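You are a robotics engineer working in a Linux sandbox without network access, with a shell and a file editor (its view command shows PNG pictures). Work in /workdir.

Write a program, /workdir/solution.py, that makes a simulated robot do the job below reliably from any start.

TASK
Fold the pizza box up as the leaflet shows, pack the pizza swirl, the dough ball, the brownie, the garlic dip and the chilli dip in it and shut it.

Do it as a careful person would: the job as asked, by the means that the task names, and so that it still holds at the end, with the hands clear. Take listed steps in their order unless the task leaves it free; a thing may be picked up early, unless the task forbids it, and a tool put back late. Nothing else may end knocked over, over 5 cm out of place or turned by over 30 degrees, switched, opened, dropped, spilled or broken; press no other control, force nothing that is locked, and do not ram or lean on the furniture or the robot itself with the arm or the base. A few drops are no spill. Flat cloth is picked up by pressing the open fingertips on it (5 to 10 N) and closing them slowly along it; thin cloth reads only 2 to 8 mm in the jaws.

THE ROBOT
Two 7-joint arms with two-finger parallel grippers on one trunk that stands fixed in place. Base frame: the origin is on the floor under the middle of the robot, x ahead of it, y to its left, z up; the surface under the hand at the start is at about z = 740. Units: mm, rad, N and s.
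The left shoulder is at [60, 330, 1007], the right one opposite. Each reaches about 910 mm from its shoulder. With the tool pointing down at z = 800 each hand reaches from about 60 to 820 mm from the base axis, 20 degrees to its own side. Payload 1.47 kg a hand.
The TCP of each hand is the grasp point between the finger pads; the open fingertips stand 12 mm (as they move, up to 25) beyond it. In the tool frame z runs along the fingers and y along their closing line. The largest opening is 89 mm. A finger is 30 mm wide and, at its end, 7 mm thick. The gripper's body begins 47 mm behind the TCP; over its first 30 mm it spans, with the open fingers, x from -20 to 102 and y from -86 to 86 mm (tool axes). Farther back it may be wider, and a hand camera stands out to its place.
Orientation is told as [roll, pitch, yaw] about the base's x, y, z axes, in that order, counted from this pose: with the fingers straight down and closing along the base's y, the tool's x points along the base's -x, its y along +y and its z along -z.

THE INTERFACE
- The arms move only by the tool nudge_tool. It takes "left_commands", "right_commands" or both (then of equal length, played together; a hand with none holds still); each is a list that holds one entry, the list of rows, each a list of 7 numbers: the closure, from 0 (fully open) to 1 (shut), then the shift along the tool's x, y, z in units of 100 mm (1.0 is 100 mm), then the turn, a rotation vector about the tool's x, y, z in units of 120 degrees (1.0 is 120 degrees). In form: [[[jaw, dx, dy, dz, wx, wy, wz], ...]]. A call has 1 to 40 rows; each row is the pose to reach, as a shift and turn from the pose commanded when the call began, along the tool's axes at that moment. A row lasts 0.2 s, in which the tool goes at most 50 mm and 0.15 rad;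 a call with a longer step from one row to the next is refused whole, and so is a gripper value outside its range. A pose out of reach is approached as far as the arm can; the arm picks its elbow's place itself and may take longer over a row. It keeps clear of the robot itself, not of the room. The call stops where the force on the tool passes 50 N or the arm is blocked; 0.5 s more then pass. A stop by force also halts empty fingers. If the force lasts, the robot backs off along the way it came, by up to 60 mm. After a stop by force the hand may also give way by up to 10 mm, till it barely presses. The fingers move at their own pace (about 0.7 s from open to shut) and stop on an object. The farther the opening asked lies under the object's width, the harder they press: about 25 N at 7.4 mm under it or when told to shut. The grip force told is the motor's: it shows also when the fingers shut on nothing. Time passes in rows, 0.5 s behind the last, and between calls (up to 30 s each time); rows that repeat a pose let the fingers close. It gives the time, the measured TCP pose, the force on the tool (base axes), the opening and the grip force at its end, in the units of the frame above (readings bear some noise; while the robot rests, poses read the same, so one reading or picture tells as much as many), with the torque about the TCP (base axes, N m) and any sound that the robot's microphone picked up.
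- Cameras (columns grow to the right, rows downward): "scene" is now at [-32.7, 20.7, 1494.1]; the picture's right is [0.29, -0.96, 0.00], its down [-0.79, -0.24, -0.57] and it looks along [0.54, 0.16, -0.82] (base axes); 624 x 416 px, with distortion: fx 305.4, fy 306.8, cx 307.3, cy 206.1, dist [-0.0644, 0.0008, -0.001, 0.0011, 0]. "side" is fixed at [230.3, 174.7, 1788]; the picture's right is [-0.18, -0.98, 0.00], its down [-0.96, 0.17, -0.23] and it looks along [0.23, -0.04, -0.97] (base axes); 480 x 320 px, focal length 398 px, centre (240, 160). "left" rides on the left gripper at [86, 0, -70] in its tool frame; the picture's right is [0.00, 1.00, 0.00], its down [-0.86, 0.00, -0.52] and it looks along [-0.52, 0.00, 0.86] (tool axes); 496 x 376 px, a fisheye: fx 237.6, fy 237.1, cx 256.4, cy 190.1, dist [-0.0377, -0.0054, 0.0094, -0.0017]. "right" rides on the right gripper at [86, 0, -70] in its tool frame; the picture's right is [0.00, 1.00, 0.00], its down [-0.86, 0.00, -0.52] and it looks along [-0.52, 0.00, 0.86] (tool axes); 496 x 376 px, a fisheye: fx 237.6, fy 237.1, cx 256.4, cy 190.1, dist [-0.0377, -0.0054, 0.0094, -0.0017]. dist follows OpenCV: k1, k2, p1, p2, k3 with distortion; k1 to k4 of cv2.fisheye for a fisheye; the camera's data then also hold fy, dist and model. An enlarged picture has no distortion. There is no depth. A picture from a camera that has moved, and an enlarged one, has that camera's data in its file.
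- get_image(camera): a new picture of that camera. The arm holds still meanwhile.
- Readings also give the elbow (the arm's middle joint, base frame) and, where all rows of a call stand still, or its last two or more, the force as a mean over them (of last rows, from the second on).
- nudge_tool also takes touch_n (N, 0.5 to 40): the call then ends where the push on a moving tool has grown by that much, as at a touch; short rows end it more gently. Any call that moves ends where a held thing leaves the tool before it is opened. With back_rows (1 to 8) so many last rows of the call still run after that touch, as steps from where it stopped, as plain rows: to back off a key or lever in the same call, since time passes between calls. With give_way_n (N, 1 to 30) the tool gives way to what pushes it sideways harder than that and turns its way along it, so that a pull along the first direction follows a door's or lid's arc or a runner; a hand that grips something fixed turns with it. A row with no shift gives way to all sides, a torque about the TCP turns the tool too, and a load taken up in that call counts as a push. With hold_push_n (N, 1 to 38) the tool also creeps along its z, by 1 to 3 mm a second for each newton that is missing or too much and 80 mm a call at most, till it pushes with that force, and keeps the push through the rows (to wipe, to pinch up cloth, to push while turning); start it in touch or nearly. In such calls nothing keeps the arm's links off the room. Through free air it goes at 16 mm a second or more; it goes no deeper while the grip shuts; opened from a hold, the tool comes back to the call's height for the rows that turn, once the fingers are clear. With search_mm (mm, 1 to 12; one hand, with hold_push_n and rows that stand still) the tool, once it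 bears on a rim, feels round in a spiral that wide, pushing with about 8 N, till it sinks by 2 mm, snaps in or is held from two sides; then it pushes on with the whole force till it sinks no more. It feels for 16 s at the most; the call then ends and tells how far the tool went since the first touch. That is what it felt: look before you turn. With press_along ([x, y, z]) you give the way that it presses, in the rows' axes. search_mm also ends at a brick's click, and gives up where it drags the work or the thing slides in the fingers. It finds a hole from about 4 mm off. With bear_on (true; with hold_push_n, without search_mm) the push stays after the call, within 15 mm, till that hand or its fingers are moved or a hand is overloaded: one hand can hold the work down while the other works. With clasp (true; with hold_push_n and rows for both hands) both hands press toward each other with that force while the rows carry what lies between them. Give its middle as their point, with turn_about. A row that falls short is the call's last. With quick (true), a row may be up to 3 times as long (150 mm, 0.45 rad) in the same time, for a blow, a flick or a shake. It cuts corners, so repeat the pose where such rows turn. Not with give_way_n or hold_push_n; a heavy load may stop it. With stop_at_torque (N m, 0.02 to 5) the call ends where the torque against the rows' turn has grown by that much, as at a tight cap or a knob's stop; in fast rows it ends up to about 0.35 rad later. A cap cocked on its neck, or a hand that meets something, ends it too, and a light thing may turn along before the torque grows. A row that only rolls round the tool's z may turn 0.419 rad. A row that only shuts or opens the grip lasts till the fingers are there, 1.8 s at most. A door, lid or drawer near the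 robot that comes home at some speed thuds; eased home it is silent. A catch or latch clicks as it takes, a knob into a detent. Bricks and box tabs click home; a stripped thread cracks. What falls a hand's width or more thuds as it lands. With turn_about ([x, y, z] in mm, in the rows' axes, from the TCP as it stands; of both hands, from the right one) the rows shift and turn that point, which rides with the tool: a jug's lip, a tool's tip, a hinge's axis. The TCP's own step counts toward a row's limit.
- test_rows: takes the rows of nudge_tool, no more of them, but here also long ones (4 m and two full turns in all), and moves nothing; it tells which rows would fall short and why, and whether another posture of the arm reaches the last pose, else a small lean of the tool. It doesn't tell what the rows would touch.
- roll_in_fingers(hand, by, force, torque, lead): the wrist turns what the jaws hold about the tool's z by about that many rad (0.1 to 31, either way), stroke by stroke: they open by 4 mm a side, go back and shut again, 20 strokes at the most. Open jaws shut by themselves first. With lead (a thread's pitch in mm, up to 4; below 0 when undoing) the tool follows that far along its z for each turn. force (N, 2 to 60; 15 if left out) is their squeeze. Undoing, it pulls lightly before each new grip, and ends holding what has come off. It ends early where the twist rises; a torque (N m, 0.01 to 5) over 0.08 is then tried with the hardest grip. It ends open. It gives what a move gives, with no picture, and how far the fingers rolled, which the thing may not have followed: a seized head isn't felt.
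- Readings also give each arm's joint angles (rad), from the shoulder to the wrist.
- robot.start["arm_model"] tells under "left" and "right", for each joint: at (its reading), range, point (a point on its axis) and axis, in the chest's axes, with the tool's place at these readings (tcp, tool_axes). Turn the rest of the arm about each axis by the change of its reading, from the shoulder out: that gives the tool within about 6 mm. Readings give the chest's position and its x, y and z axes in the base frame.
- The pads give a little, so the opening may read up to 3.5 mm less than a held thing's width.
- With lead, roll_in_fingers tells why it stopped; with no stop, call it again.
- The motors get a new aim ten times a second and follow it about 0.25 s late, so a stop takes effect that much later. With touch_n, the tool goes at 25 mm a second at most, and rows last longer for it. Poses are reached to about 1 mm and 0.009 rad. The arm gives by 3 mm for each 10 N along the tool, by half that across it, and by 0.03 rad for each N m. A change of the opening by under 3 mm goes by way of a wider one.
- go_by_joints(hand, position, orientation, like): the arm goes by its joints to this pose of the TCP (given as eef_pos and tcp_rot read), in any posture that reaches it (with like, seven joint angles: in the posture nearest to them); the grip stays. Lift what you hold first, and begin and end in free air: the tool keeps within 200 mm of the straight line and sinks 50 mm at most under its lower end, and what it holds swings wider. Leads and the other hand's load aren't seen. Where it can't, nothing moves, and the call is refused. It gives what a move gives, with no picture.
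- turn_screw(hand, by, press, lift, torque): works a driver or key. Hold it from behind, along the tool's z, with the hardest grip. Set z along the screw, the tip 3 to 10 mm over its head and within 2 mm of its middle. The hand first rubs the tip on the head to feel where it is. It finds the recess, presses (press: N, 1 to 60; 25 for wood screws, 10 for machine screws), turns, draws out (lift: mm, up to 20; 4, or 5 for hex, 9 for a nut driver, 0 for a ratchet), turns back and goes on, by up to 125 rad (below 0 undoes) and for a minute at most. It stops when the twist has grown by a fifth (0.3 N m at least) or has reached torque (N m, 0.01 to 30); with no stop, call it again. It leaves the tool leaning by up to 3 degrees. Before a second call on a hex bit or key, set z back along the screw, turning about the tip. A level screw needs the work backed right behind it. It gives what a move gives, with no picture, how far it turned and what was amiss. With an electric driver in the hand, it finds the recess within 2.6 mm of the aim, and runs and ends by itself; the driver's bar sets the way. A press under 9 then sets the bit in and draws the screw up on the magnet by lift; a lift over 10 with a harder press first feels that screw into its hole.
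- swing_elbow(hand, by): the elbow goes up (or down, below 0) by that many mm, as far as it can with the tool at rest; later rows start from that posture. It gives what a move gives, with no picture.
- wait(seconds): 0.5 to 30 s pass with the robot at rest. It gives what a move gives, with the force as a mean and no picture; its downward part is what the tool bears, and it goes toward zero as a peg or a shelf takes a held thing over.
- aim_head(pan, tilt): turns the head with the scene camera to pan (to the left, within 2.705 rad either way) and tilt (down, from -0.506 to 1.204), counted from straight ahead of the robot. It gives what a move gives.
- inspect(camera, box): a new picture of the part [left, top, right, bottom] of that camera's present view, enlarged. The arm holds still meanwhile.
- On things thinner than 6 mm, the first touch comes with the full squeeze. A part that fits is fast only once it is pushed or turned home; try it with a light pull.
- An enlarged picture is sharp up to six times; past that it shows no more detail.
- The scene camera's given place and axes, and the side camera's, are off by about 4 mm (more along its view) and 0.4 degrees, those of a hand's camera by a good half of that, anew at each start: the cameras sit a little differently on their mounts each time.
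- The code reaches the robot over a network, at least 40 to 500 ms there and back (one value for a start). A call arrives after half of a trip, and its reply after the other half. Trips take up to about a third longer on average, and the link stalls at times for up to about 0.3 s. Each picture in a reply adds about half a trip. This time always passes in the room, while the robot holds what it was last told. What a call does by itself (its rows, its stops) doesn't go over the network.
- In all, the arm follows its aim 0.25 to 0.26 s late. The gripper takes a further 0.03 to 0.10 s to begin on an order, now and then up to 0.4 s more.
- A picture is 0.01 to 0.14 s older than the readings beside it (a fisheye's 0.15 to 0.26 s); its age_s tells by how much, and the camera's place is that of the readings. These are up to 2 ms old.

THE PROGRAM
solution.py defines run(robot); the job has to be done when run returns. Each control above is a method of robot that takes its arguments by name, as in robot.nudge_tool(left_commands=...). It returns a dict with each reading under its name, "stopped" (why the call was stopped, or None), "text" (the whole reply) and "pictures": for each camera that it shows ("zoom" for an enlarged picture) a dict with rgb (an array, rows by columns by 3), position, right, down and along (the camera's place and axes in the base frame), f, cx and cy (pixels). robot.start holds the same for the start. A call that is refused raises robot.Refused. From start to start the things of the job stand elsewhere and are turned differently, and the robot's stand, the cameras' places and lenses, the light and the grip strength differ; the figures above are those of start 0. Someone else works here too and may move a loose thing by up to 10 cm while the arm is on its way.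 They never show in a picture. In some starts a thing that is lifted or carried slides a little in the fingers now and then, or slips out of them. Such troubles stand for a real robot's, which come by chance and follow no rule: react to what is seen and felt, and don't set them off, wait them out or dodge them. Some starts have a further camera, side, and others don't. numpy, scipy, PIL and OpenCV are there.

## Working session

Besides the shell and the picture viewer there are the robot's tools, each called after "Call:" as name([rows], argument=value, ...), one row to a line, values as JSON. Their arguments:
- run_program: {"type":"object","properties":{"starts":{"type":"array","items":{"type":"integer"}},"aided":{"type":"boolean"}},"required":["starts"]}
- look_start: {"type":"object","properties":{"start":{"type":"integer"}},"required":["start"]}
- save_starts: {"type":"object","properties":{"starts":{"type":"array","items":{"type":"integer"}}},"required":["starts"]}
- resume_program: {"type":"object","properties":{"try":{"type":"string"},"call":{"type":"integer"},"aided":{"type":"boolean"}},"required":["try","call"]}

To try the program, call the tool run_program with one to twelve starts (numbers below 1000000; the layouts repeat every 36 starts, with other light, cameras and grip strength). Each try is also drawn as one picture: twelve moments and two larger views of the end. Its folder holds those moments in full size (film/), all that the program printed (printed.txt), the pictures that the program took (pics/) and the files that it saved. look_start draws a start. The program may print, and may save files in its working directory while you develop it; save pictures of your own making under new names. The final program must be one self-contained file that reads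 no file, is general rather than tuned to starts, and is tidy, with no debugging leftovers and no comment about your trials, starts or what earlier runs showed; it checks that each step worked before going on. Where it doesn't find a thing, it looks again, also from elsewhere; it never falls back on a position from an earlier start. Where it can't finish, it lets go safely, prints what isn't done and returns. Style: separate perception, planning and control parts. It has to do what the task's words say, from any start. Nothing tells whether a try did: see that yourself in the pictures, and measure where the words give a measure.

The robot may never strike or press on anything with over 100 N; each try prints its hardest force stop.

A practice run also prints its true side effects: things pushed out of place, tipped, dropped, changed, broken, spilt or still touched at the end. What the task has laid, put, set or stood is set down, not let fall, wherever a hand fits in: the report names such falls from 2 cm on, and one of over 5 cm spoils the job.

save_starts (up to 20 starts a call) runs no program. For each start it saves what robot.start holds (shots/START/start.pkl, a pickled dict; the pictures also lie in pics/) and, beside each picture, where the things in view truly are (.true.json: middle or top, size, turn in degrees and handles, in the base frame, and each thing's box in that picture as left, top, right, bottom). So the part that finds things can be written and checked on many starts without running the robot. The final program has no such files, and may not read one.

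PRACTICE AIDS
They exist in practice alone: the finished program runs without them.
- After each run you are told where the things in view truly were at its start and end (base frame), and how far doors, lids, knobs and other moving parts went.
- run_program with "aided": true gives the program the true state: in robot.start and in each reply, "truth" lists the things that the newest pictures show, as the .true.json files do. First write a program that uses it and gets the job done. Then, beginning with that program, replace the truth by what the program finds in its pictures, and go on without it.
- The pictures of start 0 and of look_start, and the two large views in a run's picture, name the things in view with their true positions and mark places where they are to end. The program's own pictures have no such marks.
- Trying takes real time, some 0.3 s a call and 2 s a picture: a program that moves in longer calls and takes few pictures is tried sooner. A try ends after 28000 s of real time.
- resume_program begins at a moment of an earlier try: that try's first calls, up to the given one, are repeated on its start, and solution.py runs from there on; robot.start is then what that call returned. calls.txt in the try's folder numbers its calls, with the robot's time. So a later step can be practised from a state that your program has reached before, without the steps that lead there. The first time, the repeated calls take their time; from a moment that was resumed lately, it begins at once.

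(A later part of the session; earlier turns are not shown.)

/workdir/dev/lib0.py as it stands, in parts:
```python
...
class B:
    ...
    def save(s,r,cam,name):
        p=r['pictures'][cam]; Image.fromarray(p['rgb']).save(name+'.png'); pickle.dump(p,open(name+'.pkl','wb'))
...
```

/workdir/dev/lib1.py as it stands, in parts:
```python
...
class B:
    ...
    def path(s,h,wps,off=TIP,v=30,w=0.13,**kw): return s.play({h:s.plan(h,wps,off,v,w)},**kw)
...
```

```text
start 111: the program ran to its end; ended at 777 s after 466 calls; force stops 0; side effects: none; picture: runs/089_start111/film.png
truly, at the start (base frame, mm): pizza box middle [368.0, 184.0, 741.0], turned -176.0 degrees; pizza swirl middle [434.0, 499.0, 761.0], turned 93.0 degrees; pizza box inside top [368.0, 182.0, 743.0], turned -176.0 degrees; dough ball middle [529.0, 503.0, 764.0], turned 133.0 degrees; brownie middle [624.0, 508.0, 760.0], turned 101.0 degrees; garlic dip middle [477.0, 579.0, 762.0], turned -87.0 degrees; chilli dip middle [573.0, 584.0, 762.0], turned -67.0 degrees; pizza box left back ear middle [495.0, 70.0, 741.0], turned to 0.0 degrees (shut 90.0, open 0.0); pizza box back wall middle [377.0, 61.0, 741.0], turned to -0.0 degrees (shut 90.0, open 0.0); pizza box left lid wing middle [493.0, -53.0, 741.0], turned to 0.0 degrees (shut 90.0, open 0.0); pizza box left side middle [486.0, 192.0, 741.0], turned to 0.0 degrees (shut 90.0, open 0.0); pizza box lid middle [385.0, -57.0, 741.0], turned to 0.0 degrees (shut 90.0, open 0.0); pizza box leaflet middle [685.0, 170.0, 873.0], turned -94.0 degrees; white serving board middle [527.0, 543.0, 745.0], turned -87.0 degrees; pizza box inner wall middle [355.0, 366.0, 741.0], turned to -0.0 degrees (shut 90.0, open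 0.0); pizza box wall top middle [358.0, 336.0, 741.0], turned to -0.0 degrees (shut 90.0, open 0.0)
truly, at the end (base frame, mm): pizza box middle [415.0, 214.0, 741.0], turned 172.0 degrees; pizza swirl middle [444.0, 174.0, 754.0], turned 60.0 degrees; pizza box inside top [415.0, 212.0, 743.0], turned 172.0 degrees; dough ball middle [376.0, 184.0, 757.0], turned 104.0 degrees; brownie middle [420.0, 244.0, 753.0], turned 81.0 degrees; garlic dip middle [369.0, 254.0, 755.0], turned -47.0 degrees; chilli dip middle [469.0, 240.0, 755.0], turned -22.0 degrees; pizza box wall top middle [429.0, 307.0, 794.0], turned to 91.7 degrees (shut 90.0, open 0.0); pizza box front wall middle [430.0, 310.0, 768.0], turned to 89.5 degrees (shut 90.0, open 0.0); pizza box inner wall middle [429.0, 303.0, 768.0], turned to 88.8 degrees (shut 90.0, open 0.0); pizza box lid flap middle [428.0, 299.0, 766.0], turned to 84.1 degrees (shut 90.0, open 0.0); pizza box right front ear middle [368.0, 316.0, 768.0], turned to 89.6 degrees (shut 90.0, open 0.0); pizza box left front ear middle [490.0, 297.0, 768.0], turned to 89.6 degrees (shut 90.0, open 0.0); pizza box back wall middle [401.0, 117.0, 768.0], turned to 87.8 degrees (shut 90.0, open 0.0); pizza box left back ear middle [463.0, 113.0, 768.0], turned to 89.5 degrees (shut 90.0, open 0.0); pizza box right back ear middle [340.0, 131.0, 768.0], turned to 89.5 degrees (shut 90.0, open 0.0)
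truly, parts that move: pizza box left back ear turns from 90 (shut) to 0 (open) degrees: 0 at the start, -62.3 to 154.6 on the way, 89.5 at the end; pizza box back wall turns from 90 (shut) to 0 (open) degrees: -0 at the start, -0.1 to 90.5 on the way, 87.8 at the end; pizza box left lid wing turns from 90 (shut) to 0 (open) degrees: 0 at the start, 0 to 162.8 on the way, 94.7 at the end; pizza box left side turns from 90 (shut) to 0 (open) degrees: 0 at the start, 0 to 155.9 on the way, 90.1 at the end; pizza box lid turns from 90 (shut) to 0 (open) degrees: 0 at the start, -0.3 to 94.3 on the way, 94.3 at the end; pizza box inner wall turns from 90 (shut) to 0 (open) degrees: -0 at the start, -0 to 109.4 on the way, 88.8 at the end; pizza box wall top turns from 90 (shut) to 0 (open) degrees: -0 at the start, -0 to 97.5 on the way, 91.7 at the end; pizza box front wall turns from 90 (shut) to 0 (open) degrees: -0 at the start, -0.1 to 90.5 on the way, 89.5 at the end
The box is folded, packed and shut.

start 112: the program ran to its end; ended at 804 s after 497 calls; force stops 0; side effects: none; picture: runs/089_start112/film.png
truly, at the start (base frame, mm): pizza box middle [465.0, 97.0, 741.0], turned 147.0 degrees; pizza swirl middle [481.0, 379.0, 761.0], turned 88.0 degrees; pizza box inside top [464.0, 96.0, 743.0], turned 147.0 degrees; dough ball middle [576.0, 376.0, 764.0], turned 128.0 degrees; brownie middle [671.0, 372.0, 760.0], turned 96.0 degrees; garlic dip middle [531.0, 455.0, 762.0], turned -92.0 degrees; chilli dip middle [627.0, 452.0, 762.0], turned -72.0 degrees; pizza box back wall middle [398.0, -6.0, 741.0], turned to -0.0 degrees (shut 90.0, open 0.0); pizza box left side middle [564.0, 33.0, 741.0], turned to 0.0 degrees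 (shut 90.0, open 0.0); pizza box left back ear middle [497.0, -70.0, 741.0], turned to 0.0 degrees (shut 90.0, open 0.0); pizza box right side middle [366.0, 162.0, 741.0], turned to 0.0 degrees (shut 90.0, open 0.0); pizza box right back ear middle [299.0, 59.0, 741.0], turned to 0.0 degrees (shut 90.0, open 0.0); pizza box front wall middle [533.0, 200.0, 741.0], turned to -0.0 degrees (shut 90.0, open 0.0); pizza box lid middle [333.0, -105.0, 741.0], turned to -0.0 degrees (shut 90.0, open 0.0); pizza box left front ear middle [631.0, 135.0, 741.0], turned to -0.0 degrees (shut 90.0, open 0.0); pizza box wall top middle [549.0, 225.0, 741.0], turned to -0.0 degrees (shut 90.0, open 0.0)
truly, at the end (base frame, mm): pizza box middle [417.0, 106.0, 741.0], turned 170.0 degrees; pizza swirl middle [442.0, 61.0, 754.0], turned 71.0 degrees; pizza box inside top [417.0, 105.0, 743.0], turned 170.0 degrees; dough ball middle [403.0, 114.0, 757.0], turned 111.0 degrees; brownie middle [459.0, 131.0, 753.0], turned 80.0 degrees; garlic dip middle [374.0, 150.0, 755.0], turned -115.0 degrees; chilli dip middle [359.0, 84.0, 755.0], turned -94.0 degrees; pizza box wall top middle [434.0, 199.0, 794.0], turned to 92.5 degrees (shut 90.0, open 0.0); pizza box front wall middle [434.0, 202.0, 768.0], turned to 89.5 degrees (shut 90.0, open 0.0); pizza box inner wall middle [433.0, 195.0, 768.0], turned to 86.7 degrees (shut 90.0, open 0.0); pizza box lid flap middle [432.0, 190.0, 766.0], turned to 85.5 degrees (shut 90.0, open 0.0); pizza box right front ear middle [372.0, 209.0, 768.0], turned to 89.6 degrees (shut 90.0, open 0.0); pizza box left front ear middle [495.0, 188.0, 768.0], turned to 89.6 degrees (shut 90.0, open 0.0); pizza box back wall middle [401.0, 10.0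, 768.0], turned to 87.8 degrees (shut 90.0, open 0.0); pizza box right back ear middle [340.0, 25.0, 768.0], turned to 89.5 degrees (shut 90.0, open 0.0); pizza box left back ear middle [463.0, 4.0, 768.0], turned to 89.5 degrees (shut 90.0, open 0.0)
truly, parts that move: pizza box back wall turns from 90 (shut) to 0 (open) degrees: -0 at the start, -0.1 to 90.5 on the way, 87.8 at the end; pizza box left side turns from 90 (shut) to 0 (open) degrees: 0 at the start, 0 to 157.8 on the way, 90.1 at the end; pizza box left back ear turns from 90 (shut) to 0 (open) degrees: 0 at the start, -68.4 to 151.8 on the way, 89.5 at the end; pizza box right side turns from 90 (shut) to 0 (open) degrees: 0 at the start, 0 to 154.9 on the way, 90 at the end; pizza box right back ear turns from 90 (shut) to 0 (open) degrees: 0 at the start, -58.9 to 160.7 on the way, 89.5 at the end; pizza box front wall turns from 90 (shut) to 0 (open) degrees: -0 at the start, -0.1 to 90.5 on the way, 89.5 at the end; pizza box lid turns from 90 (shut) to 0 (open) degrees: -0 at the start, -0.2 to 94.3 on the way, 94.3 at the end; pizza box left front ear turns from 90 (shut) to 0 (open) degrees: -0 at the start, -68.5 to 152.8 on the way, 89.6 at the end
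Trying again to pack the dough ball: it has slipped out of the fingers
The box is folded, packed and shut.

start 113: the program ran to its end; ended at 1022 s after 620 calls; force stops 0; side effects: none; picture: runs/089_start113/film.png
truly, at the start (base frame, mm): pizza box middle [372.0, 111.0, 741.0], turned -160.0 degrees; pizza swirl middle [406.0, 377.0, 761.0], turned 97.0 degrees; pizza box inside top [373.0, 109.0, 743.0], turned -160.0 degrees; dough ball middle [500.0, 388.0, 764.0], turned 137.0 degrees; brownie middle [595.0, 399.0, 760.0], turned 105.0 degrees; garlic dip middle [444.0, 460.0, 762.0], turned -83.0 degrees; chilli dip middle [539.0, 471.0, 762.0], turned -63.0 degrees; pizza box leaflet middle [681.0, 53.0, 873.0], turned -84.0 degrees; pizza box back wall middle [414.0, -5.0, 741.0], turned to -0.0 degrees (shut 90.0, open 0.0); pizza box left back ear middle [524.0, 35.0, 741.0], turned to 0.0 degrees (shut 90.0, open 0.0); pizza box lid middle [453.0, -116.0, 741.0], turned to 0.0 degrees (shut 90.0, open 0.0); pizza box left lid wing middle [556.0, -83.0, 741.0], turned to 0.0 degrees (shut 90.0, open 0.0); pizza box left side middle [483.0, 151.0, 741.0], turned to 0.0 degrees (shut 90.0, open 0.0); pizza box inner wall middle [311.0, 283.0, 741.0], turned to -0.0 degrees (shut 90.0, open 0.0); pizza box wall top middle [320.0, 255.0, 741.0], turned to -0.0 degrees (shut 90.0, open 0.0); pizza box right back ear middle [302.0, -44.0, 741.0], turned to 0.0 degrees (shut 90.0, open 0.0)
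truly, at the end (base frame, mm): pizza box middle [434.0, 116.0, 741.0], turned 172.0 degrees; pizza swirl middle [457.0, 77.0, 754.0], turned 74.0 degrees; pizza box inside top [434.0, 115.0, 743.0], turned 172.0 degrees; dough ball middle [392.0, 86.0, 757.0], turned 122.0 degrees; brownie middle [442.0, 148.0, 753.0], turned 82.0 degrees; garlic dip middle [386.0, 157.0, 755.0], turned -109.0 degrees; chilli dip middle [491.0, 140.0, 755.0], turned -27.0 degrees; pizza box wall top middle [447.0, 209.0, 795.0], turned to 83.8 degrees (shut 90.0, open 0.0); pizza box front wall middle [448.0, 212.0, 768.0], turned to 89.5 degrees (shut 90.0, open 0.0); pizza box inner wall middle [447.0, 205.0, 769.0], turned to 95.4 degrees (shut 90.0, open 0.0); pizza box lid flap middle [446.0, 201.0, 766.0], turned to 85.5 degrees (shut 90.0, open 0.0); pizza box left front ear middle [509.0, 200.0, 768.0], turned to 89.6 degrees (shut 90.0, open 0.0); pizza box right front ear middle [385.0, 218.0, 768.0], turned to 89.6 degrees (shut 90.0, open 0.0); pizza box back wall middle [421.0, 20.0, 768.0], turned to 87.8 degrees (shut 90.0, open 0.0); pizza box left back ear middle [483.0, 15.0, 768.0], turned to 89.7 degrees (shut 90.0, open 0.0); pizza box right back ear middle [359.0, 33.0, 768.0], turned to 89.7 degrees (shut 90.0, open 0.0)
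truly, parts that move: pizza box back wall turns from 90 (shut) to 0 (open) degrees: -0 at the start, -0.1 to 90.5 on the way, 87.8 at the end; pizza box left back ear turns from 90 (shut) to 0 (open) degrees: 0 at the start, -65 to 156.2 on the way, 89.7 at the end; pizza box lid turns from 90 (shut) to 0 (open) degrees: 0 at the start, -0.2 to 94.3 on the way, 94.3 at the end; pizza box left lid wing turns from 90 (shut) to 0 (open) degrees: 0 at the start, 0 to 164.8 on the way, 95.4 at the end; pizza box left side turns from 90 (shut) to 0 (open) degrees: 0 at the start, 0 to 156.7 on the way, 89 at the end; pizza box inner wall turns from 90 (shut) to 0 (open) degrees: -0 at the start, -0 to 120.2 on the way, 95.4 at the end; pizza box wall top turns from 90 (shut) to 0 (open) degrees: -0 at the start, -0 to 85.2 on the way, 83.8 at the end; pizza box right back ear turns from 90 (shut) to 0 (open) degrees: 0 at the start, -57.3 to 157.2 on the way, 89.7 at the end
Trying again to find the blank: stopped in row 14 (left hand): the arm was blocked (forearm on something outside); the commanded pose is now the measured one
Trying again to pack the pizza swirl: it has slipped out of the fingers
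Trying again to pack the pizza swirl: it has slipped out of the fingers
The box is folded, packed and shut.

start 114: the program ran to its end; ended at 809 s after 460 calls; force stops 0; side effects: none; picture: runs/089_start114/film.png
truly, at the start (base frame, mm): pizza box middle [329.0, 257.0, 741.0], turned 179.0 degrees; pizza swirl middle [289.0, 506.0, 761.0], turned 89.0 degrees; pizza box inside top [328.0, 256.0, 743.0], turned 179.0 degrees; dough ball middle [384.0, 505.0, 764.0], turned 129.0 degrees; brownie middle [479.0, 503.0, 760.0], turned 97.0 degrees; garlic dip middle [337.0, 583.0, 762.0], turned -91.0 degrees; chilli dip middle [433.0, 582.0, 762.0], turned -71.0 degrees; pizza box left back ear middle [444.0, 133.0, 741.0], turned to 0.0 degrees (shut 90.0, open 0.0); pizza box left lid wing middle [432.0, 11.0, 741.0], turned to 0.0 degrees (shut 90.0, open 0.0); white serving board middle [385.0, 545.0, 745.0], turned -91.0 degrees; pizza box inner wall middle [332.0, 440.0, 741.0], turned to -0.0 degrees (shut 90.0, open 0.0); pizza box back wall middle [326.0, 134.0, 741.0], turned to -0.0 degrees (shut 90.0, open 0.0); pizza box wall top middle [331.0, 410.0, 741.0], turned to -0.0 degrees (shut 90.0, open 0.0); pizza box lid middle [324.0, 16.0, 741.0], turned to 0.0 degrees (shut 90.0, open 0.0); pizza box left front ear middle [449.0, 378.0, 741.0], turned to -0.0 degrees (shut 90.0, open 0.0); pizza box front wall middle [331.0, 381.0, 741.0], turned to -0.0 degrees (shut 90.0, open 0.0)
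truly, at the end (base frame, mm): pizza box middle [445.0, 263.0, 741.0], turned 172.0 degrees; pizza swirl middle [473.0, 222.0, 754.0], turned 42.0 degrees; pizza box inside top [445.0, 261.0, 743.0], turned 172.0 degrees; dough ball middle [406.0, 232.0, 757.0], turned 93.0 degrees; brownie middle [455.0, 294.0, 753.0], turned 83.0 degrees; garlic dip middle [398.0, 302.0, 755.0], turned -142.0 degrees; chilli dip middle [501.0, 287.0, 755.0], turned -114.0 degrees; pizza box wall top middle [458.0, 355.0, 795.0], turned to 84.7 degrees (shut 90.0, open 0.0); pizza box front wall middle [459.0, 358.0, 768.0], turned to 89.5 degrees (shut 90.0, open 0.0); pizza box inner wall middle [458.0, 351.0, 769.0], turned to 94.7 degrees (shut 90.0, open 0.0); pizza box lid flap middle [457.0, 347.0, 767.0], turned to 85.6 degrees (shut 90.0, open 0.0); pizza box left front ear middle [520.0, 346.0, 768.0], turned to 89.6 degrees (shut 90.0, open 0.0); pizza box right front ear middle [396.0, 364.0, 768.0], turned to 89.6 degrees (shut 90.0, open 0.0); pizza box back wall middle [432.0, 166.0, 768.0], turned to 87.7 degrees (shut 90.0, open 0.0); pizza box right back ear middle [370.0, 179.0, 768.0], turned to 89.6 degrees (shut 90.0, open 0.0); pizza box left back ear middle [494.0, 161.0, 768.0], turned to 89.6 degrees (shut 90.0, open 0.0)
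truly, parts that move: pizza box left back ear turns from 90 (shut) to 0 (open) degrees: 0 at the start, -68.2 to 156 on the way, 89.6 at the end; pizza box left lid wing turns from 90 (shut) to 0 (open) degrees: 0 at the start, 0 to 162.6 on the way, 94.5 at the end; pizza box inner wall turns from 90 (shut) to 0 (open) degrees: -0 at the start, -0 to 120.1 on the way, 94.7 at the end; pizza box back wall turns from 90 (shut) to 0 (open) degrees: -0 at the start, -0.1 to 90.5 on the way, 87.7 at the end; pizza box wall top turns from 90 (shut) to 0 (open) degrees: -0 at the start, -0 to 88.2 on the way, 84.7 at the end; pizza box lid turns from 90 (shut) to 0 (open) degrees: 0 at the start, -0.2 to 94 on the way, 94 at the end; pizza box left front ear turns from 90 (shut) to 0 (open) degrees: -0 at the start, -68.2 to 151.9 on the way, 89.6 at the end; pizza box front wall turns from 90 (shut) to 0 (open) degrees: -0 at the start, -0.1 to 90.5 on the way, 89.5 at the end
The box is folded, packed and shut.

start 115: the program ran to its end; ended at 933 s after 455 calls; force stops 0; side effects: none; picture: runs/089_start115/film.png
truly, at the start (base frame, mm): pizza box middle [382.0, 185.0, 741.0], turned -177.0 degrees; pizza swirl middle [353.0, 442.0, 761.0], turned 89.0 degrees; pizza box inside top [382.0, 183.0, 743.0], turned -177.0 degrees; dough ball middle [448.0, 440.0, 764.0], turned 129.0 degrees; brownie middle [543.0, 438.0, 760.0], turned 97.0 degrees; garlic dip middle [402.0, 519.0, 762.0], turned -91.0 degrees; chilli dip middle [498.0, 517.0, 762.0], turned -71.0 degrees; white serving board middle [449.0, 480.0, 745.0], turned -91.0 degrees; pizza box inner wall middle [374.0, 367.0, 741.0], turned to -0.0 degrees (shut 90.0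, open 0.0); pizza box wall top middle [375.0, 338.0, 741.0], turned to -0.0 degrees (shut 90.0, open 0.0); pizza box left back ear middle [506.0, 68.0, 741.0], turned to 0.0 degrees (shut 90.0, open 0.0); pizza box left front ear middle [494.0, 312.0, 741.0], turned to -0.0 degrees (shut 90.0, open 0.0); pizza box left lid wing middle [501.0, -55.0, 741.0], turned to 0.0 degrees (shut 90.0, open 0.0); pizza box back wall middle [388.0, 61.0, 741.0], turned to -0.0 degrees (shut 90.0, open 0.0); pizza box front wall middle [377.0, 308.0, 741.0], turned to -0.0 degrees (shut 90.0, open 0.0); pizza box lid middle [393.0, -56.0, 741.0], turned to 0.0 degrees (shut 90.0, open 0.0)
truly, at the end (base frame, mm): pizza box middle [439.0, 169.0, 741.0], turned 174.0 degrees; pizza swirl middle [467.0, 129.0, 754.0], turned 61.0 degrees; pizza box inside top [439.0, 168.0, 743.0], turned 174.0 degrees; dough ball middle [403.0, 138.0, 757.0], turned 108.0 degrees; brownie middle [446.0, 201.0, 753.0], turned 84.0 degrees; garlic dip middle [388.0, 208.0, 755.0], turned -56.0 degrees; chilli dip middle [493.0, 194.0, 755.0], turned -109.0 degrees; pizza box wall top middle [448.0, 262.0, 795.0], turned to 84.7 degrees (shut 90.0, open 0.0); pizza box front wall middle [448.0, 266.0, 768.0], turned to 89.5 degrees (shut 90.0, open 0.0); pizza box inner wall middle [448.0, 259.0, 769.0], turned to 94.5 degrees (shut 90.0, open 0.0); pizza box lid flap middle [447.0, 254.0, 766.0], turned to 85.5 degrees (shut 90.0, open 0.0); pizza box left front ear middle [510.0, 256.0, 768.0], turned to 89.6 degrees (shut 90.0, open 0.0); pizza box right front ear middle [386.0, 268.0, 768.0], turned to 89.6 degrees (shut 90.0, open 0.0); pizza box back wall middle [430.0, 72.0, 768.0], turned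 to 87.8 degrees (shut 90.0, open 0.0); pizza box right back ear middle [368.0, 82.0, 768.0], turned to 89.7 degrees (shut 90.0, open 0.0); pizza box left back ear middle [492.0, 70.0, 768.0], turned to 89.7 degrees (shut 90.0, open 0.0)
truly, parts that move: pizza box inner wall turns from 90 (shut) to 0 (open) degrees: -0 at the start, -0 to 120.3 on the way, 94.5 at the end; pizza box wall top turns from 90 (shut) to 0 (open) degrees: -0 at the start, -0 to 85.2 on the way, 84.7 at the end; pizza box left back ear turns from 90 (shut) to 0 (open) degrees: 0 at the start, -67.6 to 153.9 on the way, 89.7 at the end; pizza box left front ear turns from 90 (shut) to 0 (open) degrees: -0 at the start, -67.6 to 153.8 on the way, 89.6 at the end; pizza box left lid wing turns from 90 (shut) to 0 (open) degrees: 0 at the start, 0 to 162.7 on the way, 95.3 at the end; pizza box back wall turns from 90 (shut) to 0 (open) degrees: -0 at the start, -0.1 to 90.5 on the way, 87.8 at the end; pizza box front wall turns from 90 (shut) to 0 (open) degrees: -0 at the start, -0.1 to 90.5 on the way, 89.5 at the end; pizza box lid turns from 90 (shut) to 0 (open) degrees: 0 at the start, -0.2 to 94.3 on the way, 94.3 at the end
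The box is folded, packed and shut.

start 116: the program ran to its end; ended at 879 s after 493 calls; force stops 0; side effects: lunch garlic on the floor; picture: runs/089_start116/film.png
truly, at the start (base frame, mm): pizza box middle [447.0, 235.0, 741.0], turned -162.0 degrees; pizza swirl middle [422.0, 501.0, 761.0], turned 94.0 degrees; pizza box inside top [447.0, 234.0, 743.0], turned -162.0 degrees; dough ball middle [516.0, 507.0, 764.0], turned 134.0 degrees; brownie middle [611.0, 513.0, 760.0], turned 102.0 degrees; garlic dip middle [463.0, 582.0, 762.0], turned -86.0 degrees; chilli dip middle [559.0, 588.0, 762.0], turned -66.0 degrees; pizza box back wall middle [484.0, 118.0, 741.0], turned to -0.0 degrees (shut 90.0, open 0.0); pizza box right back ear middle [372.0, 83.0, 741.0], turned to 0.0 degrees (shut 90.0, open 0.0); pizza box lid middle [520.0, 5.0, 741.0], turned to 0.0 degrees (shut 90.0, open 0.0); pizza box right lid wing middle [418.0, -31.0, 741.0], turned to 0.0 degrees (shut 90.0, open 0.0); pizza box inner wall middle [391.0, 409.0, 741.0], turned to -0.0 degrees (shut 90.0, open 0.0); pizza box left back ear middle [596.0, 155.0, 741.0], turned to 0.0 degrees (shut 90.0, open 0.0); white serving board middle [514.0, 547.0, 745.0], turned -86.0 degrees; pizza box wall top middle [400.0, 381.0, 741.0], turned to -0.0 degrees (shut 90.0, open 0.0); pizza box right side middle [334.0, 199.0, 741.0], turned to 0.0 degrees (shut 90.0, open 0.0)
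truly, at the end (base frame, mm): pizza box middle [424.0, 205.0, 741.0], turned 175.0 degrees; pizza swirl middle [453.0, 165.0, 754.0], turned 63.0 degrees; pizza box inside top [424.0, 203.0, 743.0], turned 175.0 degrees; dough ball middle [386.0, 173.0, 757.0], turned 108.0 degrees; brownie middle [430.0, 236.0, 753.0], turned 85.0 degrees; garlic dip middle [866.0, 539.0, 12.0], turned 19.0 degrees; chilli dip middle [559.0, 588.0, 762.0], turned -66.0 degrees; pizza box lid flap middle [395.0, -98.0, 881.0], turned to 50.8 degrees (shut 90.0, open 0.0); pizza box right side middle [333.0, 214.0, 768.0], turned to 89.0 degrees (shut 90.0, open 0.0); pizza box wall top middle [433.0, 298.0, 795.0], turned to 85.8 degrees (shut 90.0, open 0.0); pizza box right back ear middle [353.0, 119.0, 769.0], turned to 91.2 degrees (shut 90.0, open 0.0); pizza box right front ear middle [371.0, 304.0, 769.0], turned to 89.6 degrees (shut 90.0, open 0.0); pizza box inner wall middle [433.0, 294.0, 769.0], turned to 93.4 degrees (shut 90.0, open 0.0); pizza box front wall middle [433.0, 301.0, 768.0], turned to 89.5 degrees (shut 90.0, open 0.0); yellow cloth middle [418.0, -304.0, 760.0]; pizza box left back ear middle [478.0, 106.0, 769.0], turned to 89.2 degrees (shut 90.0, open 0.0)
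truly, parts that move: pizza box back wall turns from 90 (shut) to 0 (open) degrees: -0 at the start, -0.1 to 27 on the way, 26.6 at the end; pizza box right back ear turns from 90 (shut) to 0 (open) degrees: 0 at the start, -53.4 to 156.1 on the way, 91.2 at the end; pizza box lid turns from 90 (shut) to 0 (open) degrees: 0 at the start, -0.2 to 23.4 on the way, 4.4 at the end; pizza box right lid wing turns from 90 (shut) to 0 (open) degrees: 0 at the start, 0 to 165.1 on the way, 96.5 at the end; pizza box inner wall turns from 90 (shut) to 0 (open) degrees: -0 at the start, -0 to 115.2 on the way, 93.4 at the end; pizza box left back ear turns from 90 (shut) to 0 (open) degrees: 0 at the start, -68.1 to 155.2 on the way, 89.2 at the end; pizza box wall top turns from 90 (shut) to 0 (open) degrees: -0 at the start, -0 to 86.1 on the way, 85.8 at the end; pizza box right side turns from 90 (shut) to 0 (open) degrees: 0 at the start, -0.1 to 153.2 on the way, 89 at the end
Trying again to pack the garlic dip: it has slipped out of the fingers
Trying again to pack the garlic dip: the garlic dip is not to be seen
Trying again to pack the garlic dip: the garlic dip is not to be seen
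Trying again to pack the garlic dip: the garlic dip is not to be seen
Could not pack the garlic dip: the garlic dip is not to be seen
Not done: pack the garlic dip; pack the chilli dip; shut the lid; put the cloth back

start 117: the program ran to its end; ended at 751 s after 451 calls; force stops 0; side effects: none; picture: runs/089_start117/film.png
truly, at the start (base frame, mm): pizza box middle [453.0, 91.0, 741.0], turned 157.0 degrees; pizza swirl middle [363.0, 422.0, 761.0], turned 75.0 degrees; pizza box inside top [452.0, 90.0, 743.0], turned 157.0 degrees; dough ball middle [455.0, 397.0, 764.0], turned 115.0 degrees; brownie middle [547.0, 373.0, 760.0], turned 83.0 degrees; garlic dip middle [428.0, 485.0, 762.0], turned -105.0 degrees; chilli dip middle [521.0, 460.0, 762.0], turned -85.0 degrees; white serving board middle [465.0, 436.0, 745.0], turned -105.0 degrees; pizza box left side middle [561.0, 45.0, 741.0], turned to 0.0 degrees (shut 90.0, open 0.0); pizza box back wall middle [405.0, -22.0, 741.0], turned to -0.0 degrees (shut 90.0, open 0.0); pizza box right side middle [344.0, 137.0, 741.0], turned to 0.0 degrees (shut 90.0, open 0.0); pizza box front wall middle [501.0, 205.0, 741.0], turned to -0.0 degrees (shut 90.0, open 0.0); pizza box right front ear middle [392.0, 250.0, 741.0], turned to -0.0 degrees (shut 90.0, open 0.0); pizza box left back ear middle [513.0, -68.0, 741.0], turned to 0.0 degrees (shut 90.0, open 0.0); pizza box wall top middle [513.0, 232.0, 741.0], turned to -0.0 degrees (shut 90.0, open 0.0); pizza box right back ear middle [296.0, 25.0, 741.0], turned to 0.0 degrees (shut 90.0, open 0.0)
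truly, at the end (base frame, mm): pizza box middle [455.0, 116.0, 741.0], turned 169.0 degrees; pizza swirl middle [481.0, 75.0, 754.0], turned 48.0 degrees; pizza box inside top [455.0, 114.0, 743.0], turned 169.0 degrees; dough ball middle [414.0, 89.0, 757.0], turned 95.0 degrees; brownie middle [463.0, 146.0, 753.0], turned 80.0 degrees; garlic dip middle [411.0, 159.0, 755.0], turned -69.0 degrees; chilli dip middle [512.0, 139.0, 755.0], turned -122.0 degrees; pizza box wall top middle [472.0, 207.0, 794.0], turned to 92.3 degrees (shut 90.0, open 0.0); pizza box front wall middle [473.0, 211.0, 768.0], turned to 89.5 degrees (shut 90.0, open 0.0); pizza box inner wall middle [471.0, 204.0, 768.0], turned to 87.0 degrees (shut 90.0, open 0.0); pizza box lid flap middle [471.0, 199.0, 766.0], turned to 85.5 degrees (shut 90.0, open 0.0); pizza box left front ear middle [533.0, 196.0, 768.0], turned to 89.6 degrees (shut 90.0, open 0.0); pizza box right front ear middle [411.0, 219.0, 768.0], turned to 89.6 degrees (shut 90.0, open 0.0); pizza box back wall middle [437.0, 20.0, 768.0], turned to 87.8 degrees (shut 90.0, open 0.0); pizza box left back ear middle [499.0, 12.0, 768.0], turned to 89.5 degrees (shut 90.0, open 0.0); pizza box right back ear middle [377.0, 35.0, 768.0], turned to 89.5 degrees (shut 90.0, open 0.0)
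truly, parts that move: pizza box left side turns from 90 (shut) to 0 (open) degrees: 0 at the start, 0 to 158.1 on the way, 90.2 at the end; pizza box back wall turns from 90 (shut) to 0 (open) degrees: -0 at the start, -0.1 to 90.5 on the way, 87.8 at the end; pizza box right side turns from 90 (shut) to 0 (open) degrees: 0 at the start, 0 to 154.2 on the way, 90.2 at the end; pizza box front wall turns from 90 (shut) to 0 (open) degrees: -0 at the start, -0.1 to 90.5 on the way, 89.5 at the end; pizza box right front ear turns from 90 (shut) to 0 (open) degrees: -0 at the start, -56.4 to 149 on the way, 89.6 at the end; pizza box left back ear turns from 90 (shut) to 0 (open) degrees: 0 at the start, -68.6 to 155.7 on the way, 89.5 at the end; pizza box wall top turns from 90 (shut) to 0 (open) degrees: -0 at the start, -0 to 97.7 on the way, 92.3 at the end; pizza box right back ear turns from 90 (shut) to 0 (open) degrees: 0 at the start, -56.4 to 153.2 on the way, 89.5 at the end
The box is folded, packed and shut.

start 118: the program ran to its end; ended at 801 s after 483 calls; force stops 0; side effects: none; picture: runs/089_start118/film.png
truly, at the start (base frame, mm): pizza box middle [452.0, 175.0, 741.0], turned -154.0 degrees; pizza swirl middle [365.0, 509.0, 761.0], turned 89.0 degrees; pizza box inside top [453.0, 174.0, 743.0], turned -154.0 degrees; dough ball middle [459.0, 507.0, 764.0], turned 129.0 degrees; brownie middle [554.0, 505.0, 760.0], turned 97.0 degrees; garlic dip middle [413.0, 586.0, 762.0], turned -91.0 degrees; chilli dip middle [509.0, 584.0, 762.0], turned -71.0 degrees; white serving board middle [460.0, 547.0, 745.0], turned -91.0 degrees; pizza box right back ear middle [400.0, 13.0, 741.0], turned to 0.0 degrees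 (shut 90.0, open 0.0); pizza box back wall middle [507.0, 64.0, 742.0], turned to 0.0 degrees (shut 90.0, open 0.0); pizza box right lid wing middle [463.0, -92.0, 742.0], turned to -0.0 degrees (shut 90.0, open 0.0); pizza box lid middle [558.0, -42.0, 742.0], turned to 0.3 degrees (shut 90.0, open 0.0); pizza box inner wall middle [372.0, 339.0, 742.0], turned to -0.0 degrees (shut 90.0, open 0.0); pizza box right side middle [346.0, 123.0, 741.0], turned to 0.0 degrees (shut 90.0, open 0.0); pizza box wall top middle [385.0, 313.0, 742.0], turned to -0.0 degrees (shut 90.0, open 0.0); pizza box left back ear middle [612.0, 117.0, 741.0], turned to 0.0 degrees (shut 90.0, open 0.0)
truly, at the end (base frame, mm): pizza box middle [424.0, 203.0, 741.0], turned 174.0 degrees; pizza swirl middle [455.0, 163.0, 754.0], turned 53.0 degrees; pizza box inside top [424.0, 201.0, 743.0], turned 174.0 degrees; dough ball middle [385.0, 170.0, 757.0], turned 98.0 degrees; brownie middle [431.0, 232.0, 753.0], turned 84.0 degrees; chilli dip middle [481.0, 228.0, 755.0], turned -27.0 degrees; pizza box wall top middle [435.0, 296.0, 795.0], turned to 85.6 degrees (shut 90.0, open 0.0); pizza box front wall middle [435.0, 299.0, 768.0], turned to 89.5 degrees (shut 90.0, open 0.0); pizza box inner wall middle [434.0, 292.0, 769.0], turned to 93.6 degrees (shut 90.0, open 0.0); pizza box lid flap middle [434.0, 287.0, 766.0], turned to 85.5 degrees (shut 90.0, open 0.0); pizza box right front ear middle [373.0, 302.0, 768.0], turned to 89.6 degrees (shut 90.0, open 0.0); pizza box left front ear middle [497.0, 288.0, 768.0], turned to 89.6 degrees (shut 90.0, open 0.0); pizza box back wall middle [413.0, 106.0, 768.0], turned to 87.8 degrees (shut 90.0, open 0.0); pizza box right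 back ear middle [352.0, 117.0, 768.0], turned to 89.7 degrees (shut 90.0, open 0.0); pizza box left back ear middle [476.0, 103.0, 768.0], turned to 89.7 degrees (shut 90.0, open 0.0); white serving board middle [461.0, 547.0, 745.0], turned -91.0 degrees
truly, parts that move: pizza box right back ear turns from 90 (shut) to 0 (open) degrees: 0 at the start, -54.4 to 156.1 on the way, 89.7 at the end; pizza box back wall turns from 90 (shut) to 0 (open) degrees: 0 at the start, -0.1 to 90.5 on the way, 87.8 at the end; pizza box right lid wing turns from 90 (shut) to 0 (open) degrees: -0 at the start, -0 to 163.7 on the way, 95 at the end; pizza box lid turns from 90 (shut) to 0 (open) degrees: 0.3 at the start, -0.3 to 94.3 on the way, 94.3 at the end; pizza box inner wall turns from 90 (shut) to 0 (open) degrees: -0 at the start, -0 to 111.4 on the way, 93.6 at the end; pizza box right side turns from 90 (shut) to 0 (open) degrees: 0 at the start, 0 to 153.6 on the way, 89 at the end; pizza box wall top turns from 90 (shut) to 0 (open) degrees: -0 at the start, -0 to 85.9 on the way, 85.6 at the end; pizza box left back ear turns from 90 (shut) to 0 (open) degrees: 0 at the start, -67.9 to 153.4 on the way, 89.7 at the end
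The box is folded, packed and shut.

start 119: the program ran to its end; ended at 783 s after 438 calls; force stops 0; side effects: none; picture: runs/089_start119/film.png
truly, at the start (base frame, mm): pizza box middle [464.0, 122.0, 741.0], turned 165.0 degrees; pizza swirl middle [380.0, 425.0, 761.0], turned 96.0 degrees; pizza box inside top [463.0, 120.0, 743.0], turned 165.0 degrees; dough ball middle [475.0, 435.0, 764.0], turned 136.0 degrees; brownie middle [569.0, 444.0, 760.0], turned 104.0 degrees; garlic dip middle [419.0, 507.0, 762.0], turned -84.0 degrees; chilli dip middle [515.0, 517.0, 762.0], turned -64.0 degrees; pizza box back wall middle [431.0, 3.0, 741.0], turned to -0.0 degrees (shut 90.0, open 0.0); white serving board middle [471.0, 474.0, 745.0], turned -84.0 degrees; pizza box left side middle [578.0, 91.0, 741.0], turned to 0.0 degrees (shut 90.0, open 0.0); pizza box right side middle [350.0, 153.0, 741.0], turned to 0.0 degrees (shut 90.0, open 0.0); pizza box left back ear middle [545.0, -27.0, 741.0], turned to 0.0 degrees (shut 90.0, open 0.0); pizza box right back ear middle [318.0, 35.0, 741.0], turned to 0.0 degrees (shut 90.0, open 0.0); pizza box front wall middle [496.0, 241.0, 741.0], turned to -0.0 degrees (shut 90.0, open 0.0); pizza box lid middle [400.0, -111.0, 741.0], turned to 0.0 degrees (shut 90.0, open 0.0); pizza box wall top middle [504.0, 270.0, 741.0], turned to -0.0 degrees (shut 90.0, open 0.0)
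truly, at the end (base frame, mm): pizza box middle [463.0, 124.0, 741.0], turned 165.0 degrees; pizza swirl middle [485.0, 81.0, 754.0], turned 65.0 degrees; pizza box inside top [462.0, 122.0, 743.0], turned 165.0 degrees; dough ball middle [417.0, 100.0, 757.0], turned 106.0 degrees; brownie middle [473.0, 154.0, 753.0], turned 75.0 degrees; garlic dip middle [421.0, 170.0, 755.0], turned -126.0 degrees; chilli dip middle [520.0, 142.0, 755.0], turned -112.0 degrees; pizza box wall top middle [487.0, 214.0, 795.0], turned to 85.5 degrees (shut 90.0, open 0.0); pizza box front wall middle [488.0, 218.0, 768.0], turned to 89.5 degrees (shut 90.0, open 0.0); pizza box inner wall middle [486.0, 211.0, 769.0], turned to 93.7 degrees (shut 90.0, open 0.0); pizza box lid flap middle [485.0, 206.0, 766.0], turned to 85.5 degrees (shut 90.0, open 0.0); pizza box left front ear middle [547.0, 198.0, 768.0], turned to 89.6 degrees (shut 90.0, open 0.0); pizza box right front ear middle [427.0, 231.0, 768.0], turned to 89.6 degrees (shut 90.0, open 0.0); pizza box back wall middle [437.0, 30.0, 768.0], turned to 87.8 degrees (shut 90.0, open 0.0); pizza box right back ear middle [378.0, 50.0, 768.0], turned to 89.7 degrees (shut 90.0, open 0.0); pizza box left back ear middle [498.0, 18.0, 768.0], turned to 89.7 degrees (shut 90.0, open 0.0)
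truly, parts that move: pizza box back wall turns from 90 (shut) to 0 (open) degrees: -0 at the start, -0.1 to 90.5 on the way, 87.8 at the end; pizza box left side turns from 90 (shut) to 0 (open) degrees: 0 at the start, 0 to 158 on the way, 89 at the end; pizza box right side turns from 90 (shut) to 0 (open) degrees: 0 at the start, 0 to 153.8 on the way, 89 at the end; pizza box left back ear turns from 90 (shut) to 0 (open) degrees: 0 at the start, -68.1 to 153.4 on the way, 89.7 at the end; pizza box right back ear turns from 90 (shut) to 0 (open) degrees: 0 at the start, -55.2 to 154.6 on the way, 89.7 at the end; pizza box front wall turns from 90 (shut) to 0 (open) degrees: -0 at the start, -0.1 to 90.4 on the way, 89.5 at the end; pizza box lid turns from 90 (shut) to 0 (open) degrees: 0 at the start, -0.2 to 94.3 on the way, 94.3 at the end; pizza box wall top turns from 90 (shut) to 0 (open) degrees: -0 at the start, -0 to 85.9 on the way, 85.5 at the end
The box is folded, packed and shut.
```

```bash
cd /workdir; cp solution.py dev/solution_089.py; cp -r src dev/src_089; cmp solution.py runs/089_start113/solution.py && echo same; head -32 runs/089_start113/calls.txt | tr '\n' ';'; echo; cut -d' ' -f4 runs/089_start113/calls.txt | sort | uniq -c; python - <<'EOF'
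import glob,os
from PIL import Image,ImageDraw
fs=[]
for R,k,sl in (('089_start118','left',slice(-6,-2)),('088_start157','left',slice(-12,-8)),('089_start116','scene',slice(-12,None,3))):
    fs+=sorted(glob.glob(f'runs/{R}/pics/*{k}.png'))[sl]
fs+=sorted(glob.glob('runs/089_start113/film/*.png'))[:4]
W,H,C=420,310,4
im=Image.new('RGB',(W*C,H*((len(fs)+C-1)//C)))
for i,f in enumerate(fs):
    p=Image.open(f).convert('RGB'); p.thumbnail((W,H)); ImageDraw.Draw(p).text((3,3),f[14:17]+' '+os.path.basename(f),fill='yellow'); im.paste(p,(W*(i%C),H*(i//C)))
im.save('v5.png')
EOF
grep -l "forearm\|leant" runs/07[234]*/out.txt runs/08*/printed.txt; grep -n "def unrolled" -A14 src/p0_model.py; sed -n 62,124p src/p3_ctl.py
```

```text
same
1 1.4 s swing_elbow;2 1.5 s get_image;3 1.8 s get_image;4 2.1 s get_image;5 4.8 s swing_elbow;6 8.1 s nudge_tool;7 8.3 s get_image;8 8.6 s get_image;9 8.9 s get_image;10 12.3 s nudge_tool;11 12.5 s get_image;12 12.8 s get_image;13 13.1 s get_image;14 18.3 s nudge_tool;15 19.4 s swing_elbow;16 20.4 s swing_elbow;17 21.7 s swing_elbow;18 21.9 s get_image;19 22.1 s get_image;20 22.4 s get_image;21 28.3 s nudge_tool;22 30.1 s nudge_tool;23 30.3 s get_image;24 30.6 s get_image;25 30.8 s get_image;26 34.4 s nudge_tool;27 34.8 s get_image;28 35.0 s get_image;29 35.3 s get_image;30 38.9 s nudge_tool;31 39.0 s get_image;32 39.3 s get_image;
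    133 get_image
     59 inspect
    406 nudge_tool
      9 swing_elbow
     13 wait
runs/072_start4/out.txt
runs/089_start113/printed.txt
199:    def unrolled(self, joints):
200-        """Joint angles that leave the tool where it is and take the roll out of the upper arm."""
201-        joints = np.array(joints)
202-        for steps_left in range(20, 0, -1):
203-            axes, points, tcp = self.chain(joints)
204-            idle = np.linalg.svd(np.r_[np.cross(axes, tcp - points).T / 300, axes.T])[2][-1]
205-            joints -= idle * np.clip(joints[2] / idle[2] / steps_left, -0.15, 0.15)
206-        return joints
207-
208-    def give(self, joints):
209-        """How far the tool yields to a force, in mm per N, as a matrix in base axes."""
210-        axes, points, tcp = self.chain(joints)
211-        jacobian = np.cross(axes, tcp + 22 * unit(tcp - points[6]) - points).T
212-        return jacobian @ np.diag(self.JOINT_GIVE) @ jacobian.T + 0.2 * np.eye(3)
213-
    def send(self, rows, **options):
        commands = {}
        for hand in rows[0]:
            tcp, rot, _ = self.aim[hand]
            commands[f"{hand}_commands"] = [[
                [float(np.clip(1 - opening / FULL_OPENING, 0, 1)), *((p - tcp) @ rot / 100).tolist(),
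                 *(Rotation.from_matrix(rot.T @ r).as_rotvec() / np.radians(120)).tolist()]
                for p, r, opening in (row[hand] for row in rows)]]
        self.reading = self.eyes.reading = self.robot.nudge_tool(**commands, **options)
        self.clicks += sum(text.count("click") for text in self.reading["text"].split("\n") if text.startswith("heard"))
        self.aim.update(rows[-1])
        stopped = self.reading["stopped"]
        if stopped and ("left the tool" in stopped or "as much as was asked" in stopped):
            for hand in self.pressing.keys() - rows[0].keys():
                load = self.pressing[hand]
                self.take_aim(hand, loaded=True)
                self.press(hand, 0.6 * load)
                self.press(hand, load)
        return stopped

    def take_aim(self, hand, loaded=False):
        """Sets the hand's aim from its reading, where the robot has changed it or the two have drifted apart."""
        tcp, rot = tool_pose(self.reading, hand)
        if loaded:
            tcp = tcp - self.eyes.frame.axes @ self.give(hand) @ self.force(hand)
        self.aim[hand] = (tcp, rot, self.aim[hand][2])

    def move(self, step=40.0, rest=0, touch=None, **paths):
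        """Plays paths (left=[poses], right=[poses]) at `step` mm a row, then `rest` still rows.

        With `touch` (N) the move ends where the hand meets something; the result tells whether it did.
        """
        rows = self.rows(paths, step)
        rows += rows[-1:] * rest
        while rows:
            count = next((i for i, row in enumerate(rows) if i == 40 or any(
                np.trace(self.aim[h][1].T @ row[h][1]) < -0.7 for h in paths)), len(rows))
            stopped = self.send(rows[:count], **({"touch_n": touch} if touch else {}))
            if stopped:
                row = re.search(r"row (\d+)", stopped)
                count = min(int(row.group(1)), count) if row else count
                self.aim.update(rows[count - 1])
                touched = "as much as was asked" in stopped
                for hand in paths:
                    self.take_aim(hand, loaded=touched)
                if touched:
                    return True
                if "left the tool" not in stopped:
                    raise Trouble(stopped)
                if self.carrying:
                    self.carrying = False
                    raise Trouble("it has slipped out of the fingers")
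                if count < len(rows):
                    self.move(step=step, **{h: [self.as_pose(h, rows[count - 1][h], 0)] for h in paths})
            else:
                self.check_arrival(paths)
            rows = rows[count:]
        return False

    def check_arrival(self, hands):
        for hand in hands:
            tcp, rot = tool_pose(self.reading, hand)
            miss, load = np.linalg.norm(tcp - self.aim[hand][0]), np.linalg.norm(self.force(hand))
```

View /workdir/v5.png

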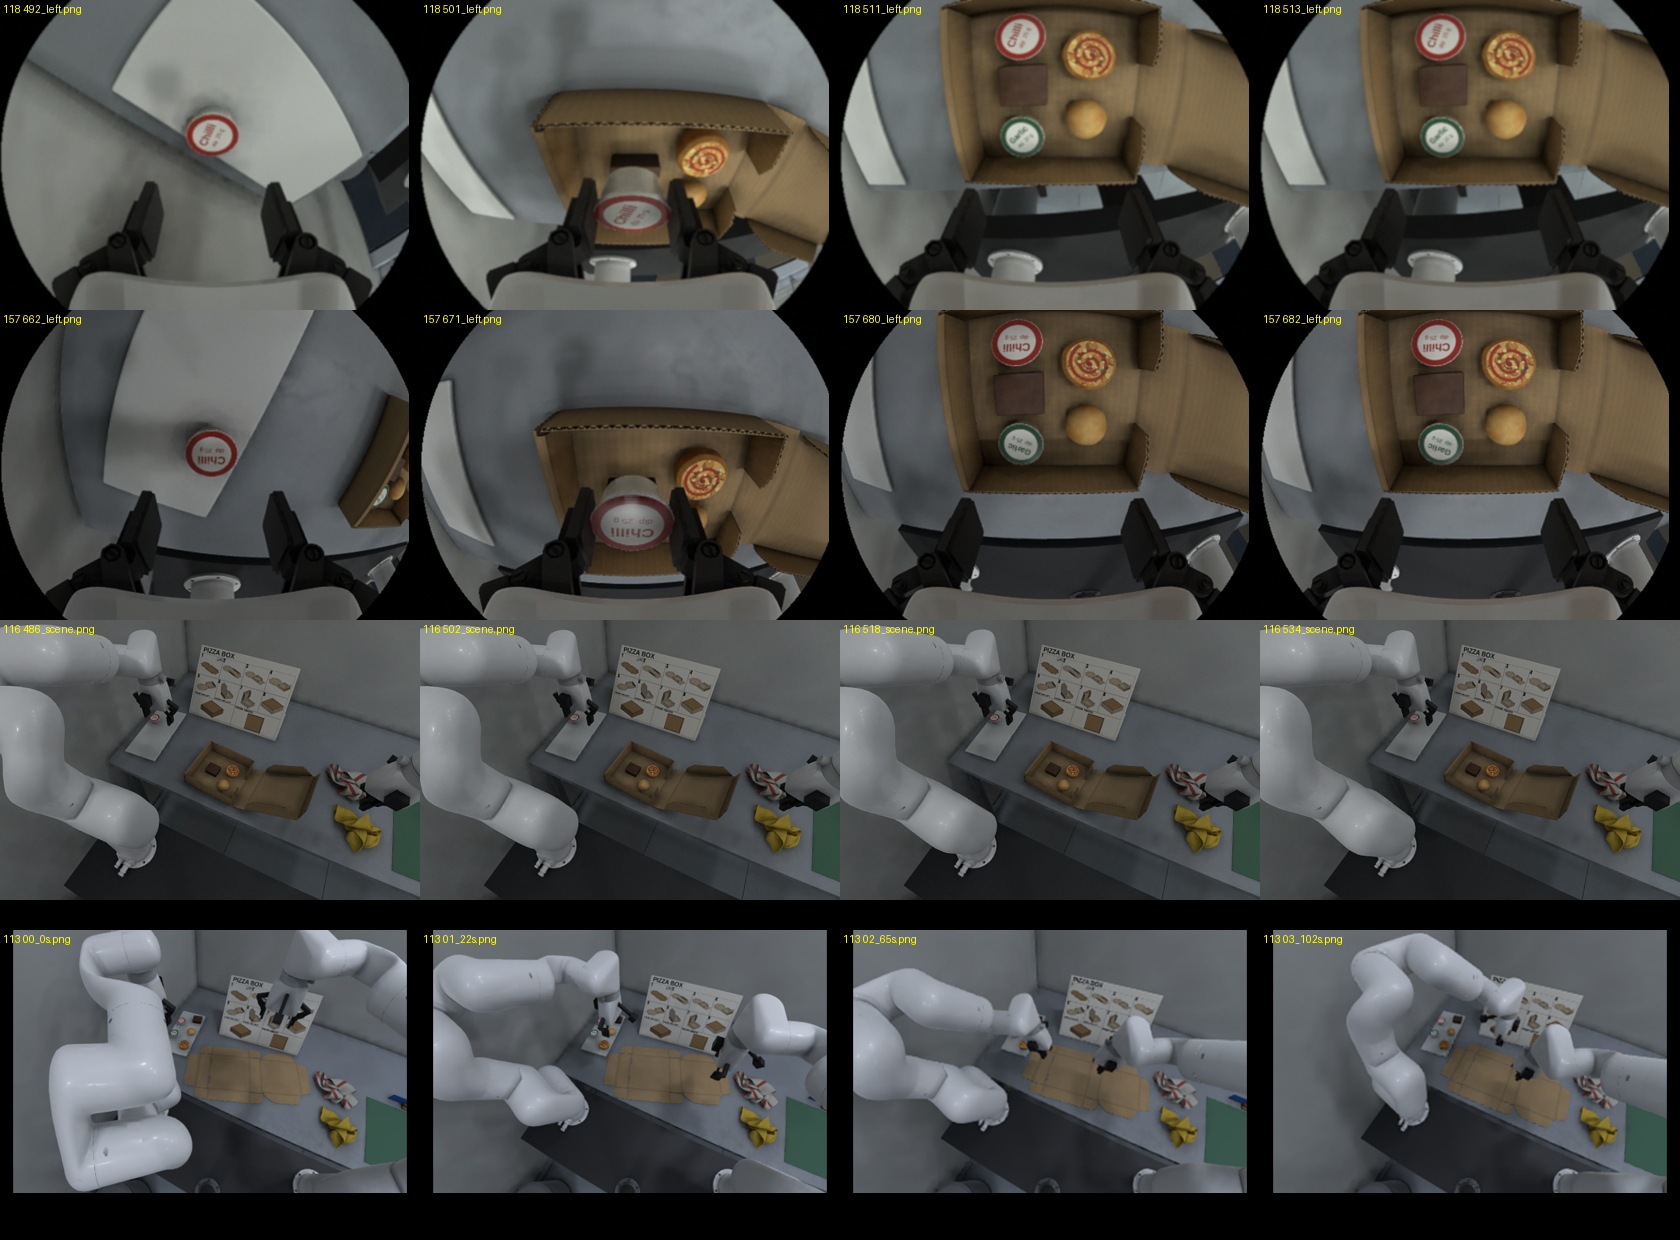

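```bash
cd /workdir && cmp solution.py dev/solution_089.py && echo same && python3 -m py_compile solution.py && echo compiles && wc -l solution.py && grep -nE "open\(|pickle|truth|imwrite|\.save\(" solution.py | head
```

```text
same
compiles
1952 solution.py
```

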